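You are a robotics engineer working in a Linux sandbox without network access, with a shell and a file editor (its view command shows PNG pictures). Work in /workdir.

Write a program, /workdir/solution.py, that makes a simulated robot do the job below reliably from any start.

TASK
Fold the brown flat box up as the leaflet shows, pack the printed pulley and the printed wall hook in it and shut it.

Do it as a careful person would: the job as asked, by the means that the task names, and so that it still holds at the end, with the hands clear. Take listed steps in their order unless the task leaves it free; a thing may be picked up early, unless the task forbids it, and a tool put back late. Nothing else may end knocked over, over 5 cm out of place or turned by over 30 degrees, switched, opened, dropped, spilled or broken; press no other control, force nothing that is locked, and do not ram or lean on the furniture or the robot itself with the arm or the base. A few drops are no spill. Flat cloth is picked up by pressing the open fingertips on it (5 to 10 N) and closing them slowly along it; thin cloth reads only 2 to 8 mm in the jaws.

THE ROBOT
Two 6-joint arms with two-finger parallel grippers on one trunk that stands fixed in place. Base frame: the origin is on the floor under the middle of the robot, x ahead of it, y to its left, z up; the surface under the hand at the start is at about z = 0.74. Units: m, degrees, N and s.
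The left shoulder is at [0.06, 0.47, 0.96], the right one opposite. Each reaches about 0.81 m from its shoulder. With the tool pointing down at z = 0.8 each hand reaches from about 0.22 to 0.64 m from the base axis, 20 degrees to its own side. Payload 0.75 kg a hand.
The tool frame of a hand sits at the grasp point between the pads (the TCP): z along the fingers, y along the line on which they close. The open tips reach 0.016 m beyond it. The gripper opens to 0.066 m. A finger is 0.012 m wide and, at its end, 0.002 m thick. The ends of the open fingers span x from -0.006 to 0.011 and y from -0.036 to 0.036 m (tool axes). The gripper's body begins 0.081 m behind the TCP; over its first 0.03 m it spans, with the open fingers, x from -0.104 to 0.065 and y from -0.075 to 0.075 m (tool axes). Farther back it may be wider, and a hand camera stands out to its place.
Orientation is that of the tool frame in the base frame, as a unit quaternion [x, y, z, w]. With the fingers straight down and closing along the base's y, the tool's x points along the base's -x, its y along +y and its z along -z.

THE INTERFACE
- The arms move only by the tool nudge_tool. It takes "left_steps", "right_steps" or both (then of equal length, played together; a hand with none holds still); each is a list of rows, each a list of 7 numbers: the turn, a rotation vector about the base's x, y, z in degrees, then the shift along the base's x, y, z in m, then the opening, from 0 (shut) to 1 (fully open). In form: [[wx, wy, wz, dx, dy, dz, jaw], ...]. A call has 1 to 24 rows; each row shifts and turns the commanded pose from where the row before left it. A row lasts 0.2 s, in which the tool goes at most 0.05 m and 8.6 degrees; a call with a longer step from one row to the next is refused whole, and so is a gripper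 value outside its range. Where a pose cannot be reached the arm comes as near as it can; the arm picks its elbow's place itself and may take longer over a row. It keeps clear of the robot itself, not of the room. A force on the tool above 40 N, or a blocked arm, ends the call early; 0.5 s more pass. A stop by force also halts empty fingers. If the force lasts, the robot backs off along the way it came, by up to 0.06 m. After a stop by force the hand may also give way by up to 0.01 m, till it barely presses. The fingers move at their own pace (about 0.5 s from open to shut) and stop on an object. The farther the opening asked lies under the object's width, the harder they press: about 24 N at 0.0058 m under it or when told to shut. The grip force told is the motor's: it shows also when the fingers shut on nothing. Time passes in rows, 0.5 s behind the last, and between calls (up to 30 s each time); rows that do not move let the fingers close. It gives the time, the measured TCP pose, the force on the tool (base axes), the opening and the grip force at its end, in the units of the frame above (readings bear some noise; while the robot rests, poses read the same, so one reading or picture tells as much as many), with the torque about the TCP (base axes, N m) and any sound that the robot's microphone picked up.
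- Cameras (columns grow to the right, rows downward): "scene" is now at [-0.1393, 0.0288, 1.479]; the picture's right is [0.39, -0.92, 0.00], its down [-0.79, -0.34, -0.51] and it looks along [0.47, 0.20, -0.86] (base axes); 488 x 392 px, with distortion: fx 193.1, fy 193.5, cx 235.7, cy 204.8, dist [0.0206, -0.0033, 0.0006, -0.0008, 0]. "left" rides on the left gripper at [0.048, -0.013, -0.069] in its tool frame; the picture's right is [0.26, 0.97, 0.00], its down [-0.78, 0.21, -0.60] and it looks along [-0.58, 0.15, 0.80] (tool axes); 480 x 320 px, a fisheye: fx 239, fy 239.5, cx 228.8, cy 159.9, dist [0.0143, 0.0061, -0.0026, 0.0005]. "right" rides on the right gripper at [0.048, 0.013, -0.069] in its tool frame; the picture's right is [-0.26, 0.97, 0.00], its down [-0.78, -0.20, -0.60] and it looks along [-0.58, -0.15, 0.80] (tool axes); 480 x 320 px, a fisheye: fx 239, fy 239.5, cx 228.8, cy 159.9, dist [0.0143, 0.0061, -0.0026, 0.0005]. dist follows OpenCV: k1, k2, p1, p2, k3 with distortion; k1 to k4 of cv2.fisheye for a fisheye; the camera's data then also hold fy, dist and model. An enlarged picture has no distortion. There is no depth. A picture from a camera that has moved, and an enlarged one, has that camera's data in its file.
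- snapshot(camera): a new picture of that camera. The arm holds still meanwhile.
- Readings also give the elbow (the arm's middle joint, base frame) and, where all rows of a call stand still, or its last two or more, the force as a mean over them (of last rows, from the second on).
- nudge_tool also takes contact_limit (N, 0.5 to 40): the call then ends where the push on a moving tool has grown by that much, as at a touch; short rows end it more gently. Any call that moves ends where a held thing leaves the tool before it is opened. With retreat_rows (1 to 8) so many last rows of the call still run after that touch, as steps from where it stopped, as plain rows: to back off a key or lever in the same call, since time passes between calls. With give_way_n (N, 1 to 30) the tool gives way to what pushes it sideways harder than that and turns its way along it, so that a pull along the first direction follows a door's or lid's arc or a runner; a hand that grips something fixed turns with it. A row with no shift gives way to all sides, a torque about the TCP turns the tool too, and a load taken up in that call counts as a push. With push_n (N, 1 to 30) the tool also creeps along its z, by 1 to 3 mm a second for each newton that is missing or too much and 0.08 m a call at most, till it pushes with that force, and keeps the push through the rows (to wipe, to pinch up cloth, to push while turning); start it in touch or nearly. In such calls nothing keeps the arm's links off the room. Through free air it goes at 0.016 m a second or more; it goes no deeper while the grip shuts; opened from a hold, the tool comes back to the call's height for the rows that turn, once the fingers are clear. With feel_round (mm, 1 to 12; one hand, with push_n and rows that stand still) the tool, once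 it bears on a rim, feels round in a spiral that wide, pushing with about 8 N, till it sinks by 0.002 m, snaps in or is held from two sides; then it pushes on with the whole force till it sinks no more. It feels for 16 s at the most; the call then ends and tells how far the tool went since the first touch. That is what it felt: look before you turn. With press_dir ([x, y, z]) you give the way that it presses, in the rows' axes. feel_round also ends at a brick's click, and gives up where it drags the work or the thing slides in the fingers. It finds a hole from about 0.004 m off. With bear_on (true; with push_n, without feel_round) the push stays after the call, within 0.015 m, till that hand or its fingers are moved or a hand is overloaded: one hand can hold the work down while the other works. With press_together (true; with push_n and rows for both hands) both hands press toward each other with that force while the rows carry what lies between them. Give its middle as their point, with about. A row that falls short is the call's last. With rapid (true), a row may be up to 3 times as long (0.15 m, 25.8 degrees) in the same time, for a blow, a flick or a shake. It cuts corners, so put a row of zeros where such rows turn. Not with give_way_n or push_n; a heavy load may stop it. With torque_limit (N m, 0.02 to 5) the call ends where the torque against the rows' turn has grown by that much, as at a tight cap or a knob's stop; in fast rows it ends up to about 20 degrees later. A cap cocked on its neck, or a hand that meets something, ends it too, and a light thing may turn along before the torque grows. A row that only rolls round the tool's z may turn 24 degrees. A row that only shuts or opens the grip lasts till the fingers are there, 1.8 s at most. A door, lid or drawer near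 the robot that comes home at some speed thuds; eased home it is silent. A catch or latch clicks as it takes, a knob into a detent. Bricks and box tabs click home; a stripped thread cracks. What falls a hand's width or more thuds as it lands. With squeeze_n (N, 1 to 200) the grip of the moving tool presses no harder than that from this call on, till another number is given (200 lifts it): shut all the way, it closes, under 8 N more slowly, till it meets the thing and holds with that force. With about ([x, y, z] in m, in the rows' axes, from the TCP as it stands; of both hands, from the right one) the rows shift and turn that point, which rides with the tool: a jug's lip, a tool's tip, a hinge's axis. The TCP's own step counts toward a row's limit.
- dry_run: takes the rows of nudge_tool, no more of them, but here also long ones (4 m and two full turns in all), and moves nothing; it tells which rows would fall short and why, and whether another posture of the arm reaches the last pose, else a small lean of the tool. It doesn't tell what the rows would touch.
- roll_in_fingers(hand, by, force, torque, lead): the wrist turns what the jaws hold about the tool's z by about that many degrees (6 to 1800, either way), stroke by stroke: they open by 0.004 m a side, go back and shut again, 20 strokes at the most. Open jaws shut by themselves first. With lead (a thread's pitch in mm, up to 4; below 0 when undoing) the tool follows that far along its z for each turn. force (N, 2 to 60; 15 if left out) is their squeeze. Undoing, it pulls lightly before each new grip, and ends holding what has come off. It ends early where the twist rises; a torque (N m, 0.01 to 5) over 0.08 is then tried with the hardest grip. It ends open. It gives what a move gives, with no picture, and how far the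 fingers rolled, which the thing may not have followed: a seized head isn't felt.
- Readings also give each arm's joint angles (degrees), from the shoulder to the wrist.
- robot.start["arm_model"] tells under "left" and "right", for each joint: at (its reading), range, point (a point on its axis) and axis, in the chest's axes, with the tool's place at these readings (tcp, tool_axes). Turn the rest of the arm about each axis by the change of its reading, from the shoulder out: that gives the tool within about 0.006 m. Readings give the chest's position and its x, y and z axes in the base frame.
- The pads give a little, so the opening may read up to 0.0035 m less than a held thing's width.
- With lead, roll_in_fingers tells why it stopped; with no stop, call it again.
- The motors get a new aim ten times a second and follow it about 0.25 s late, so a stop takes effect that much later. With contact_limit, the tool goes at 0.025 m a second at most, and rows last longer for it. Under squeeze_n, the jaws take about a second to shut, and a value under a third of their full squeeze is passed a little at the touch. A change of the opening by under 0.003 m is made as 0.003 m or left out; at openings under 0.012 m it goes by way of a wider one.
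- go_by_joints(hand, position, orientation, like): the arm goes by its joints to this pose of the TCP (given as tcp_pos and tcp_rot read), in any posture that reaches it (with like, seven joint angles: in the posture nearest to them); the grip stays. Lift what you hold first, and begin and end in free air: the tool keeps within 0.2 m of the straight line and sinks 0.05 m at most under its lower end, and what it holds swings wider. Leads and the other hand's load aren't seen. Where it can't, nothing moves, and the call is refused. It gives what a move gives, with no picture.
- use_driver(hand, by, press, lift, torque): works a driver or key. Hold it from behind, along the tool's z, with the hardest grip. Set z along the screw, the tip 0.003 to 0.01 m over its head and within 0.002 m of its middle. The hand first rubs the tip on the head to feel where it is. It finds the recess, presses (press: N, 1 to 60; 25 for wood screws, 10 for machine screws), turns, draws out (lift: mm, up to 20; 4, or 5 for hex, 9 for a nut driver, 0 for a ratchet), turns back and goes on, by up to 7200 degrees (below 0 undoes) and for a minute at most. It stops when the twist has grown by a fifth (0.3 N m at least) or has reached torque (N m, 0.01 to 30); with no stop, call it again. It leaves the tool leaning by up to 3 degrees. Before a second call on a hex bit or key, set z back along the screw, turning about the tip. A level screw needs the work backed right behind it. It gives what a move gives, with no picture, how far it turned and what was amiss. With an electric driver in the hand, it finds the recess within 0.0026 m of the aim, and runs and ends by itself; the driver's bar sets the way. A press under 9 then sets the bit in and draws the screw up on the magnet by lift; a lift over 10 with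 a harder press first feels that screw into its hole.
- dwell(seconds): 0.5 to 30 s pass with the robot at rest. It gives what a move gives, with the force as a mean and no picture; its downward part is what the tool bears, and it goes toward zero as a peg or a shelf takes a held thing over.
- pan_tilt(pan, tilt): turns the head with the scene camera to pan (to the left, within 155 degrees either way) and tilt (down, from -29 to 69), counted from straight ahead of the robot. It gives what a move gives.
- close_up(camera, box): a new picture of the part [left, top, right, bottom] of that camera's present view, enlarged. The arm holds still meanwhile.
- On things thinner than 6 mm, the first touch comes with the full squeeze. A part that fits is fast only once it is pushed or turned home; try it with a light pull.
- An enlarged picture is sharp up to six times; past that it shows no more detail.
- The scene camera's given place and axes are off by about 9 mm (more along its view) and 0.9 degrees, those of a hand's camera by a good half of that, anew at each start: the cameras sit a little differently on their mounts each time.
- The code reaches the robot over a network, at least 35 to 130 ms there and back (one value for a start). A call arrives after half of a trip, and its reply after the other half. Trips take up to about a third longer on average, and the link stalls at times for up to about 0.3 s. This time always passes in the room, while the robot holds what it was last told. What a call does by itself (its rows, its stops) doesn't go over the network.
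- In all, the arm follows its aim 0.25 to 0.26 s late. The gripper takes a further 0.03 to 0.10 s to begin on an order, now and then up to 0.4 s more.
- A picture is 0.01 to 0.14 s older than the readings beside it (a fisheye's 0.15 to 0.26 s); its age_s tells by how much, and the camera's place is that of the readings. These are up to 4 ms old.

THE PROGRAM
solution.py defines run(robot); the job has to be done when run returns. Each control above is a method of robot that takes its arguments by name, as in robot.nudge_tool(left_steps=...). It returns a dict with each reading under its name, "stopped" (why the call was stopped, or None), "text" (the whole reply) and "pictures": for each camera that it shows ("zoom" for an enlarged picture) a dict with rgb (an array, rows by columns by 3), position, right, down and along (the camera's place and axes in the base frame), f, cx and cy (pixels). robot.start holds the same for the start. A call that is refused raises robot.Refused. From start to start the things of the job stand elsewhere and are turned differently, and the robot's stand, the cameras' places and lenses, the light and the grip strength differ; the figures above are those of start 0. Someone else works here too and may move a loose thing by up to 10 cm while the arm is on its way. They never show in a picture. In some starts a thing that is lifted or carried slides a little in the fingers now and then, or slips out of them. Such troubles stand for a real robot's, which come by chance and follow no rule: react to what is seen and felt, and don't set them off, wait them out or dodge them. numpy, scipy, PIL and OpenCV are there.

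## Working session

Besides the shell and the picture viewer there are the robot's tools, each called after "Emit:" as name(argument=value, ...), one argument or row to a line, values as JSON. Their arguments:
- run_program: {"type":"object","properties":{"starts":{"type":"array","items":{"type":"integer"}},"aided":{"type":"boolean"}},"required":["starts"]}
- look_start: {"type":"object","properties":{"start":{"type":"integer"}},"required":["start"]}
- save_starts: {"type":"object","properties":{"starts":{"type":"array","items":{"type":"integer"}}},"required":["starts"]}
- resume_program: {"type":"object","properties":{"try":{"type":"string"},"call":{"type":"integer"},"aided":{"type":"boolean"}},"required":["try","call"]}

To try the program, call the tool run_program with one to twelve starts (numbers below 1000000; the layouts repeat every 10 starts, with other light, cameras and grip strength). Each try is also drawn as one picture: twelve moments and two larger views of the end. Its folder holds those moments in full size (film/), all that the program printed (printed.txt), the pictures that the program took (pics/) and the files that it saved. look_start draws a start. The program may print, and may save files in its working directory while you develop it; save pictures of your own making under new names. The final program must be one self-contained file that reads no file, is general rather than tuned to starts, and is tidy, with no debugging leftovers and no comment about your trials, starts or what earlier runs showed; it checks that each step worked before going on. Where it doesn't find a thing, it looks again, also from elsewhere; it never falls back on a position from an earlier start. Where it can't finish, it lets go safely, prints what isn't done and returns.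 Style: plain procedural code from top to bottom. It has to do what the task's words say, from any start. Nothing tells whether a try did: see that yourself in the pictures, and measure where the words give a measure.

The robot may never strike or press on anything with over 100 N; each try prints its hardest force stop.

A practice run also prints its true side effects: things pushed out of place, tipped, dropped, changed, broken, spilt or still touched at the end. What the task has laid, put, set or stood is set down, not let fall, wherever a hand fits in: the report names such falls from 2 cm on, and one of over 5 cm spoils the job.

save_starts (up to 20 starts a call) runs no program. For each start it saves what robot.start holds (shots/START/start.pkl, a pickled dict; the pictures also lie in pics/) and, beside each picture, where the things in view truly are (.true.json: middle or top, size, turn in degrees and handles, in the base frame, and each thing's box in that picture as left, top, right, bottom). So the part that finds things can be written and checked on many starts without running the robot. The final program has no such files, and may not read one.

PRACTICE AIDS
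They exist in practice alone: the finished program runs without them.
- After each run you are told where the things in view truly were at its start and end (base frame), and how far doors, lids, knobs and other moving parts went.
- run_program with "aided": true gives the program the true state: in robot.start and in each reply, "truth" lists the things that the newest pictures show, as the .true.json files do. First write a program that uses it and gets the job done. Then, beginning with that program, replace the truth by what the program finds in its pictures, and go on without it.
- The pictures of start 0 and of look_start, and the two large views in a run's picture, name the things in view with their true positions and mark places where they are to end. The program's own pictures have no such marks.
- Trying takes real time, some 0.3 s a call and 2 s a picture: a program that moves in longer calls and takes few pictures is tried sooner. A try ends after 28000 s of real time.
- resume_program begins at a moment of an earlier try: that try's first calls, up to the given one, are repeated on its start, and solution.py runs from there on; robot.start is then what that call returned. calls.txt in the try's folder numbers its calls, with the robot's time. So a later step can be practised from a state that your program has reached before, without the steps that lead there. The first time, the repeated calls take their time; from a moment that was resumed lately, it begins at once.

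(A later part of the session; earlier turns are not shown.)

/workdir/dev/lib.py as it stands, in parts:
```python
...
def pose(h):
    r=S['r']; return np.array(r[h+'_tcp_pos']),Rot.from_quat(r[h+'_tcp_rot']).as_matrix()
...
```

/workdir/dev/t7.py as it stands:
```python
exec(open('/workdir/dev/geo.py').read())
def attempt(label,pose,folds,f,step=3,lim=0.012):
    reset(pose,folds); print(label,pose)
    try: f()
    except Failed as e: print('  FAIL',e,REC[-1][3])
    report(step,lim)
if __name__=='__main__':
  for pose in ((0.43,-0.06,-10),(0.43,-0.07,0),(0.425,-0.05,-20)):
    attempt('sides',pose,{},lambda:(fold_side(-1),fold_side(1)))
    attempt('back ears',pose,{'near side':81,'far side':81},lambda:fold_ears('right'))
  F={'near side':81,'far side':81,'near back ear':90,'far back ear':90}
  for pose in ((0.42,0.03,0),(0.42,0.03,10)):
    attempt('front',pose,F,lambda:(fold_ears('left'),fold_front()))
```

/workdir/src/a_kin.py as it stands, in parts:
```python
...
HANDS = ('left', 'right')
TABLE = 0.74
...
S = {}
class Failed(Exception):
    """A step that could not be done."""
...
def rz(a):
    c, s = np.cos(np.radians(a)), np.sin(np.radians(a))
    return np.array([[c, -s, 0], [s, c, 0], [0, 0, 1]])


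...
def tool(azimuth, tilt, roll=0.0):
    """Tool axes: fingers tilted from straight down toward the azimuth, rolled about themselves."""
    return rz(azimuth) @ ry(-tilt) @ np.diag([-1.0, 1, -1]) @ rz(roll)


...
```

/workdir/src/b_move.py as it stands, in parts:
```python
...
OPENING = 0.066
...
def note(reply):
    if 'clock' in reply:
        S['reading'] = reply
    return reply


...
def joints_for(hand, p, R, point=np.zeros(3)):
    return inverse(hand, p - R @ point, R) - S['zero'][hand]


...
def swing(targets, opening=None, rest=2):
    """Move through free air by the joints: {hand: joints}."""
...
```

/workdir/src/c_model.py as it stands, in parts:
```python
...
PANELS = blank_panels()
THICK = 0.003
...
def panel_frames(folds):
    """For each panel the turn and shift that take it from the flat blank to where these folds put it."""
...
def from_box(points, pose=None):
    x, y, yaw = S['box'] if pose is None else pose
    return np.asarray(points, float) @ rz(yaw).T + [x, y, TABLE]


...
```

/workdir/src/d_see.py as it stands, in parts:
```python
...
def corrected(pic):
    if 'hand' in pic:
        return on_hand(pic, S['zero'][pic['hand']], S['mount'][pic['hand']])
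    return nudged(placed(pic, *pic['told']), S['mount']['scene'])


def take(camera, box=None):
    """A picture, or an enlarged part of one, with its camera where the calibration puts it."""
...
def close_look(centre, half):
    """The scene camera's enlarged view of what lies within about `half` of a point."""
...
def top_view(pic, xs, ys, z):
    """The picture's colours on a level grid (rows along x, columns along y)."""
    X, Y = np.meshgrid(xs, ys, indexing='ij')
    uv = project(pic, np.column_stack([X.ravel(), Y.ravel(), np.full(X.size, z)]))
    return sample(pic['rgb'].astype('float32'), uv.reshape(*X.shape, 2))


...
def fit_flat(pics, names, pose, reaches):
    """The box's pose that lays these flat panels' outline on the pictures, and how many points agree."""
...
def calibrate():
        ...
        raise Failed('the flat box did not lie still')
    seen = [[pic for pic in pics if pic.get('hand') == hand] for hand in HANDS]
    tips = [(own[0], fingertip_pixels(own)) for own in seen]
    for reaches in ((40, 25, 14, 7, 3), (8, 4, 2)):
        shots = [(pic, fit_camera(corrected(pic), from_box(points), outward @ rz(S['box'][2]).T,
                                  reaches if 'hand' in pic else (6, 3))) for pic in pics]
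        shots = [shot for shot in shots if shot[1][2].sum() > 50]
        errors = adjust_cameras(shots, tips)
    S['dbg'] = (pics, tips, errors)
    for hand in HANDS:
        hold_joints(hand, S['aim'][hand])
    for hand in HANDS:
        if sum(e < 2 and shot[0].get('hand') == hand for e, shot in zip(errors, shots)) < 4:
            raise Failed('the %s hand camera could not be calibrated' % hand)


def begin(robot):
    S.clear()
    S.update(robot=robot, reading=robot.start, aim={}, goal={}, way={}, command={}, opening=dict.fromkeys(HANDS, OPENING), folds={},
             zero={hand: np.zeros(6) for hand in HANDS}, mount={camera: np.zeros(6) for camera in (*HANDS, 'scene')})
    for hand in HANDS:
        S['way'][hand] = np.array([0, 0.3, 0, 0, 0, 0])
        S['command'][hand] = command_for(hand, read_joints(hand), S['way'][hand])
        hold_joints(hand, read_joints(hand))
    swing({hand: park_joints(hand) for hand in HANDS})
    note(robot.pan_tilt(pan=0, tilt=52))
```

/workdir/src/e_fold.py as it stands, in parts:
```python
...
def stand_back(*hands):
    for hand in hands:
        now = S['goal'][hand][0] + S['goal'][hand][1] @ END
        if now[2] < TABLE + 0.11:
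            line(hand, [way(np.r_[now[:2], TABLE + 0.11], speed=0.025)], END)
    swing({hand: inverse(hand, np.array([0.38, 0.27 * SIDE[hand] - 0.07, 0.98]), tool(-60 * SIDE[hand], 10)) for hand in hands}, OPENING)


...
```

View /tmp/all.png

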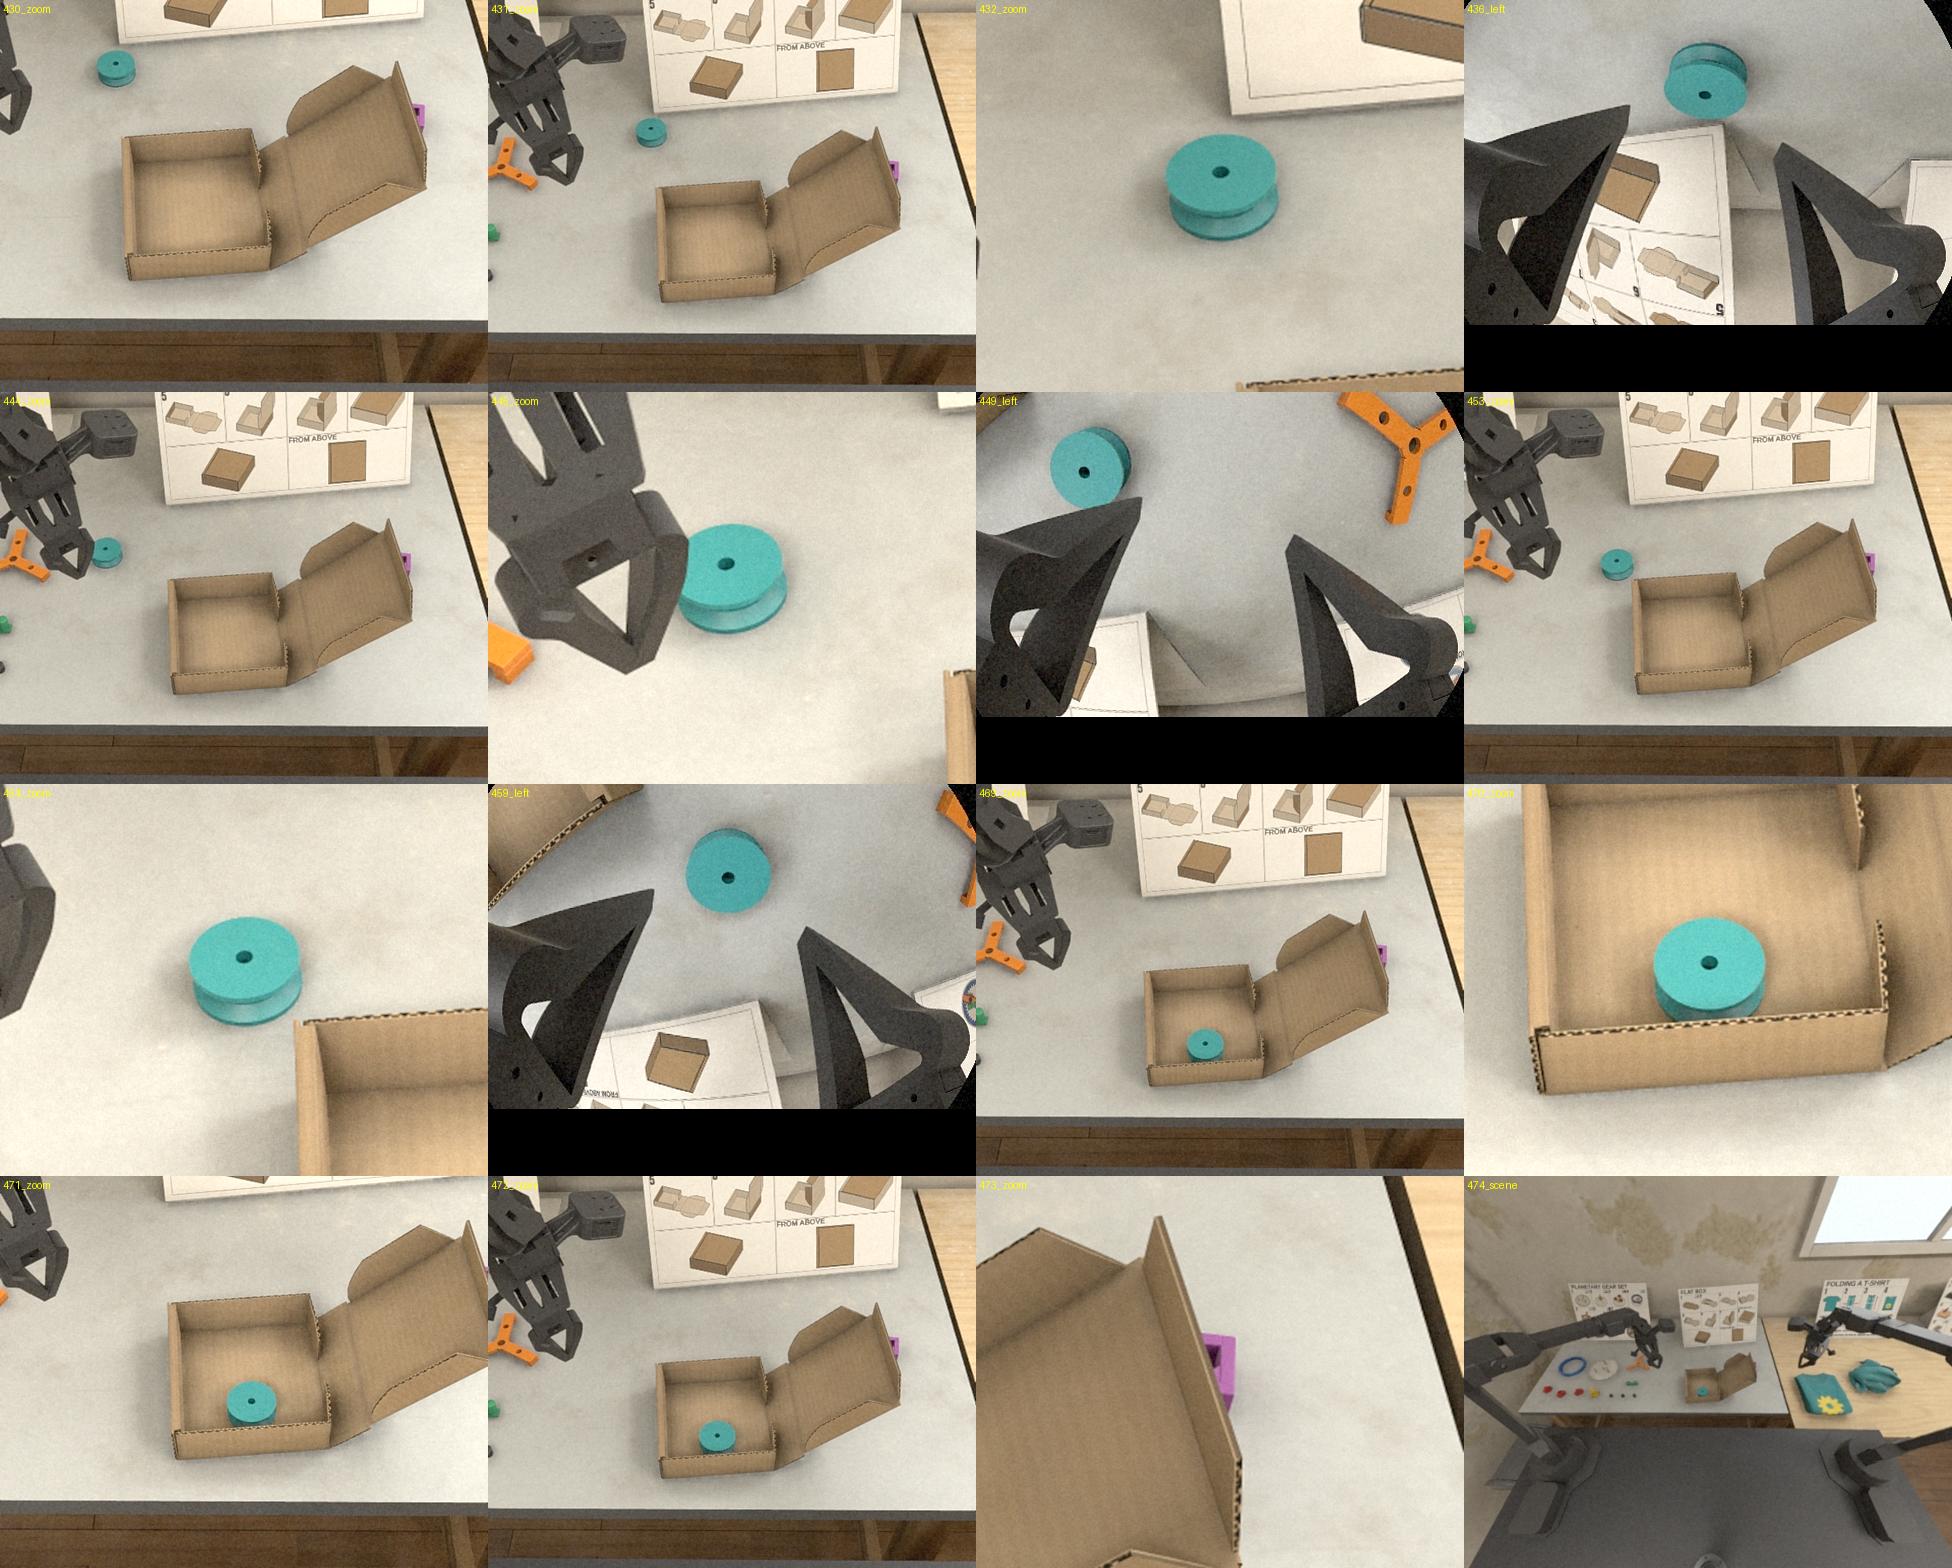

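```bash
cd /workdir; cp -r src /tmp/src_old; cat > src/d_see2.py <<'EOF'


# ---------------------------------------------------------------- seeing the half-folded box and the parts
# Every picture is laid out on the table's plane, where a thing covers the shadow that it casts from the camera.

CELL = 0.0015
GRID = np.arange(0.15, 0.85, CELL), np.arange(-0.55, 0.45, CELL)
SLABS = {name: np.array([(x, y, z) for x, y in panel[3] for z in (0, THICK)]) for name, panel in PANELS.items()}


def cast(eye, points):
    """Where the rays from a camera through these points meet the table."""
    rays = points - eye
    return eye[:2] + rays[:, :2] * (TABLE - eye[2]) / np.minimum(rays[:, 2:], -0.02)


def shadow(eye, pose, frames):
    mask = np.zeros((len(GRID[0]), len(GRID[1])), 'uint8')
    for name, (A, a) in frames.items():
        cells = (cast(eye, from_box(SLABS[name] @ A.T + a, pose)) - [GRID[0][0], GRID[1][0]]) / CELL
        cv2.fillConvexPoly(mask, cv2.convexHull(np.round(16 * cells[:, ::-1]).astype('int32')), 1, shift=4)
    return mask


def table_colours(pic):
    rgb = top_view(dict(pic, rgb=cv2.GaussianBlur(pic['rgb'], (0, 0), 0.8)), *GRID, TABLE)
    r, g, b = np.nan_to_num(rgb).transpose(2, 0, 1)
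    return (r - b) / (r + g + b + 30), r + g + b, g < 0.9 * b


def learn_colours(pic):
    """How warm the table and the card look to this camera, and how bright the card is."""
    warmth, bright, _ = table_colours(pic)
    card = shadow(pic['position'], S['box'], panel_frames({}))
    lit = bright > 0.4 * np.percentile(bright[card > 0], 90)
    around, card = (cv2.dilate(card, np.ones((21, 21))) > card) & lit, (card > 0) & lit
    S['colours'][pic.get('hand', 'scene')] = np.percentile(warmth[around], 35), np.median(warmth[card]), np.median(bright[card])


def card_votes(pic):
    """+1 where the picture shows card, -1 where it shows something else, 0 where it cannot tell."""
    table, card, usual = S['colours'][pic.get('hand', 'scene')]
    warmth, bright, purple = table_colours(pic)
    votes = np.clip(4 * ((warmth - table) / (card - table) - 0.55), -1, 1)
    dark = cv2.morphologyEx(((bright < 0.55 * usual) & (votes < 0)).astype('uint8'), cv2.MORPH_OPEN, np.ones((3, 3)))
    votes[(dark > 0) | (bright < 0.25 * usual) | purple | S['clutter']] = 0
    return votes.astype('float32')


def learn_clutter():
    """Leave out the places around the flat box that could be taken for card, such as the floor."""
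    scene = corrected(S['scene'])
    blank = cv2.dilate(shadow(scene['position'], S['box'], panel_frames({})), np.ones((15, 15)))
    S['clutter'] = cv2.dilate(((card_votes(scene) > -0.3) & (blank == 0)).astype('uint8'), np.ones((7, 7))) > 0


def match_box(pics, free=(), steps=(8, 4, 2, 1, 0.5)):
    """The pose and the free folds whose shadows cover the card best, and how well their rims agree (1 at best)."""
    views = [(pic['position'], card_votes(pic)) for pic in pics]
    scale = np.array([0.001, 0.001, 0.4] + [1.0] * len(free))

    def shadows(x):
        frames = panel_frames({**S['folds'], **dict(zip(free, x[3:]))})
        return [(shadow(eye, x[:3], frames), votes) for eye, votes in views]

    def score(x):
        return sum(cv2.mean(votes, mask)[0] * cv2.countNonZero(mask) for mask, votes in shadows(x))

    x = np.r_[S['box'], [S['folds'].get(name, 0) for name in free]]
    for step in steps:
        best, improved = score(x), True
        while improved:
            improved = False
            for move in step * np.vstack([np.diag(scale), -np.diag(scale)]):
                while (tried := score(x + move)) > best:
                    x, best, improved = x + move, tried, True
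        if step == 8:
            for i in range(3, len(x)):
                x = max((np.r_[x[:i], angle, x[i + 1:]] for angle in (x[i], *range(0, 101, 10))), key=score)
    mask, votes = shadows(x)[0]
    inner, outer = mask > cv2.erode(mask, np.ones((11, 11))), cv2.dilate(mask, np.ones((11, 11))) > mask
    agree = (votes[inner].sum() - votes[outer].sum()) / (np.abs(votes[inner | outer]).sum() + 100)
    return x[:3], dict(zip(free, x[3:])), agree


def box_picture(half=0.22):
    return close_look(from_box([0, -0.06, 0.03]), half)


def away(pose, distance, degrees):
    return np.linalg.norm(S['box'][:2] - pose[:2]) > distance or abs(S['box'][2] - pose[2]) > degrees


def locate():
    """Find the box's pose anew; while its lid lies flat, the lid's cut edges tell it best."""
    free = ('back',) if S['folds'].get('back') else ()
    for half in (0.22, 0.26, 0.3, 0.22):
        pic, before = box_picture(half), S['box']
        S['box'], folds, agree = match_box([pic], free)
        if agree > 0.6 and not away(before, 0.03, 10):
            S['folds'].update(folds)
            if not free:
                flat = [name for name, (A, _) in panel_frames(S['folds']).items() if A[2, 2] > 0.999]
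                S['box'], _ = fit_flat([pic], flat, S['box'], (8, 4))
            return
    raise Failed('the box was not found')


def watch_box():
    if away(match_box([box_picture()], steps=(4, 2, 1))[0], 0.007, 3):
        raise Failed('the box has moved')


def check_fold(name, least, *hands):
    """Measure a fold with the scene camera and the cameras of these hands."""
    angle = match_box([box_picture()] + [take(hand) for hand in hands], (name,), (8, 4, 2))[1][name]
    if angle < least:
        S['folds'][name] = max(angle, 0)
        raise Failed('the %s stands at only %.0f degrees' % (name, angle))


# name: the outline, the place to grip it and the width there. The hook is gripped across its x.
PARTS = {'pulley': (0.025 * np.array([rz(a)[0, :2] for a in range(0, 360, 15)]), (0, 0), 0.05),
         'wall hook': (np.array([(-36, -18), (36, -18), (36, 18), (7, 18), (7, 11), (29, 11), (29, -3), (21, -11), (-36, -11)]) / 1000,
                       (-0.014, -0.0145), 0.007)}
PART_HEIGHT = 0.019


def part_colour(name, rgb):
    r, g, b = np.nan_to_num(rgb).transpose(2, 0, 1)
    if name == 'pulley':
        return (np.minimum(g, b) - r > 0.08 * (r + g + b) + 4) & (b > 0.78 * g) & (g > 0.8 * b)
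    return (np.minimum(r, b) - g > 0.05 * (r + g + b) + 3) & (b > 0.6 * r) & (r > 0.6 * b)


def fit_part(name, pic, near, reach):
    """A part's place, turn and side up within `reach` of a point, and how well its shape fits there."""
    cell, size = 0.001, 70
    xs, ys = (c + np.arange(-reach - size * cell, reach + size * cell, cell) for c in near[:2])
    seen = part_colour(name, top_view(pic, xs, ys, TABLE)).astype('float32')
    seen = cv2.morphologyEx(seen, cv2.MORPH_CLOSE, np.ones((5, 5)))
    best = dict(fit=0.0)
    for yaw, mirror in [(0, 1)] if name == 'pulley' else [(yaw, mirror) for yaw in range(0, 360, 4) for mirror in (1, -1)]:
        outline, shape = near[:2] + (PARTS[name][0] * [1, mirror]) @ rz(yaw)[:2, :2].T, np.zeros((2 * size + 1, 2 * size + 1), 'uint8')
        for z in np.linspace(TABLE, TABLE + PART_HEIGHT, 6):
            corners = (cast(pic['position'], np.column_stack([outline, np.full(len(outline), z)])) - near[:2]) / cell + size
            cv2.fillPoly(shape, [np.round(16 * corners[:, ::-1]).astype('int32')], 1, shift=4)
        shared = cv2.matchTemplate(seen, shape.astype('float32'), cv2.TM_CCORR)
        i, j = np.unravel_index(shared.argmax(), shared.shape)
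        fit = shared[i, j] / (shape.sum() + seen[i:i + 2 * size + 1, j:j + 2 * size + 1].sum() - shared[i, j])
        if fit > best['fit']:
            best = dict(fit=fit, place=np.array([xs[i + size], ys[j + size], TABLE]), yaw=yaw, mirror=mirror)
    return best


def search_part(name, pic):
    """The patch of a picture that is most like the part in colour and shape."""
    cell = 0.003
    xs, ys = np.arange(0.24, 0.80, cell), np.arange(-0.42, 0.42, cell)
    seen = part_colour(name, top_view(pic, xs, ys, TABLE + PART_HEIGHT / 2)).astype('uint8')
    _, _, stats, middles = cv2.connectedComponentsWithStats(seen)
    areas, parts = stats[1:, 4] * cell ** 2, [dict(fit=0.0)]
    for k in [k for k in np.argsort(np.abs(areas - 0.0024)) if 0.0003 < areas[k] < 0.005][:2]:
        near = np.array([xs[0] + cell * middles[k + 1, 1], ys[0] + cell * middles[k + 1, 0], TABLE])
        parts.append(fit_part(name, pic if 'hand' in pic else close_look(near, 0.09), near, 0.03))
    return max(parts, key=lambda part: part['fit'])


def find_part(name):
    """Look for a part with the scene camera; if that does not show it whole, with each hand's camera too."""
    parts = [search_part(name, close_look(np.array([0.52, 0, TABLE]), 0.32))]
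    for hand, x, y, azimuth in (('right', 0.52, -0.25, 60), ('left', 0.52, 0.25, -60), ('right', 0.36, -0.36, 0), ('left', 0.36, 0.16, -90)):
        if parts[-1]['fit'] > 0.65:
            break
        swing({hand: joints_for(hand, np.array([x, y, 1.0]), tool(azimuth, 0))}, OPENING, rest=3)
        parts.append(search_part(name, take(hand)))
        stand_back(hand)
    part = max(parts, key=lambda part: part['fit'])
    if part['fit'] < 0.35:
        raise Failed('the %s was not found' % name)
    return part
EOF
python3 - <<'EOF'
import re
p='/workdir/src/d_see.py'; s=open(p).read()
s=s.replace("    S['dbg'] = (pics, tips, errors)\n","")
s=s.replace("""            raise Failed('the %s hand camera could not be calibrated' % hand)
""","""            raise Failed('the %s hand camera could not be calibrated' % hand)
    for pic in (pics[-1], seen[0][0], seen[1][0]):
        learn_colours(corrected(pic))
    learn_clutter()
""")
s=s.replace("""opening=dict.fromkeys(HANDS, OPENING), folds={},
""","""opening=dict.fromkeys(HANDS, OPENING),
             folds={}, colours={}, clutter=False, clicks=0,
""")
open(p,'w').write(s)
p='/workdir/src/b_move.py'; s=open(p).read()
s=s.replace("""        S['reading'] = reply
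""","""        S['reading'] = reply
    S['clicks'] += sum(heard.count('click') for heard in re.findall('heard: .*', reply['text']))
""")
open(p,'w').write(s)
EOF
grep -h "heard" runs/039*/log.txt | head; python3 -V; ls runs/045*/pics | head -40; ls runs/016*/pics | head -60; cat dev/t8.py
```

```text
   ! 257 ['heard: click, click']
Python 3.13.15
430_zoom.json
430_zoom.png
431_zoom.json
431_zoom.png
432_zoom.json
432_zoom.png
436_left.json
436_left.png
444_zoom.json
444_zoom.png
445_zoom.json
445_zoom.png
449_left.json
449_left.png
453_zoom.json
453_zoom.png
454_zoom.json
454_zoom.png
459_left.json
459_left.png
469_zoom.json
469_zoom.png
470_zoom.json
470_zoom.png
471_zoom.json
471_zoom.png
472_zoom.json
472_zoom.png
473_zoom.json
473_zoom.png
474_scene.json
474_scene.png
000_left.json
000_left.png
000_right.json
000_right.png
000_scene.json
000_scene.png
003_scene.json
003_scene.png
004_zoom.json
004_zoom.png
006_left.json
006_left.png
009_left.json
009_left.png
011_left.json
011_left.png
014_left.json
014_left.png
016_left.json
016_left.png
019_left.json
019_left.png
021_left.json
021_left.png
024_left.json
024_left.png
028_right.json
028_right.png
030_right.json
030_right.png
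033_right.json
033_right.png
035_right.json
035_right.png
038_right.json
038_right.png
040_right.json
040_right.png
043_right.json
043_right.png
045_right.json
045_right.png
048_scene.json
048_scene.png
049_zoom.json
049_zoom.png
056_right.json
056_right.png
058_right.json
058_right.png
061_right.json
061_right.png
__name__='x'
exec(open('/workdir/dev/t7.py').read())
F={n:90 for n in ('near side','far side','near back ear','far back ear','near front ear','far front ear','front','top','inner')}
F.update({'back':42,'near wing':85,'far wing':85})
def f():
    take_front_wall(); stand_back('right'); carry_box((0.39,-0.02,10)); fold_flap(); stand_back('right'); carry_box((0.42,0.03,5))
    line('left',[way(opening=0.04),on_front_wall(height=0.07)],END); lower_lid(); S['folds'].update(back=90,lid=64); tuck_flap()
S['depth']=2
attempt('lid',(0.38,0.05,-25),F,f,lim=0.012)
print(margins())
```

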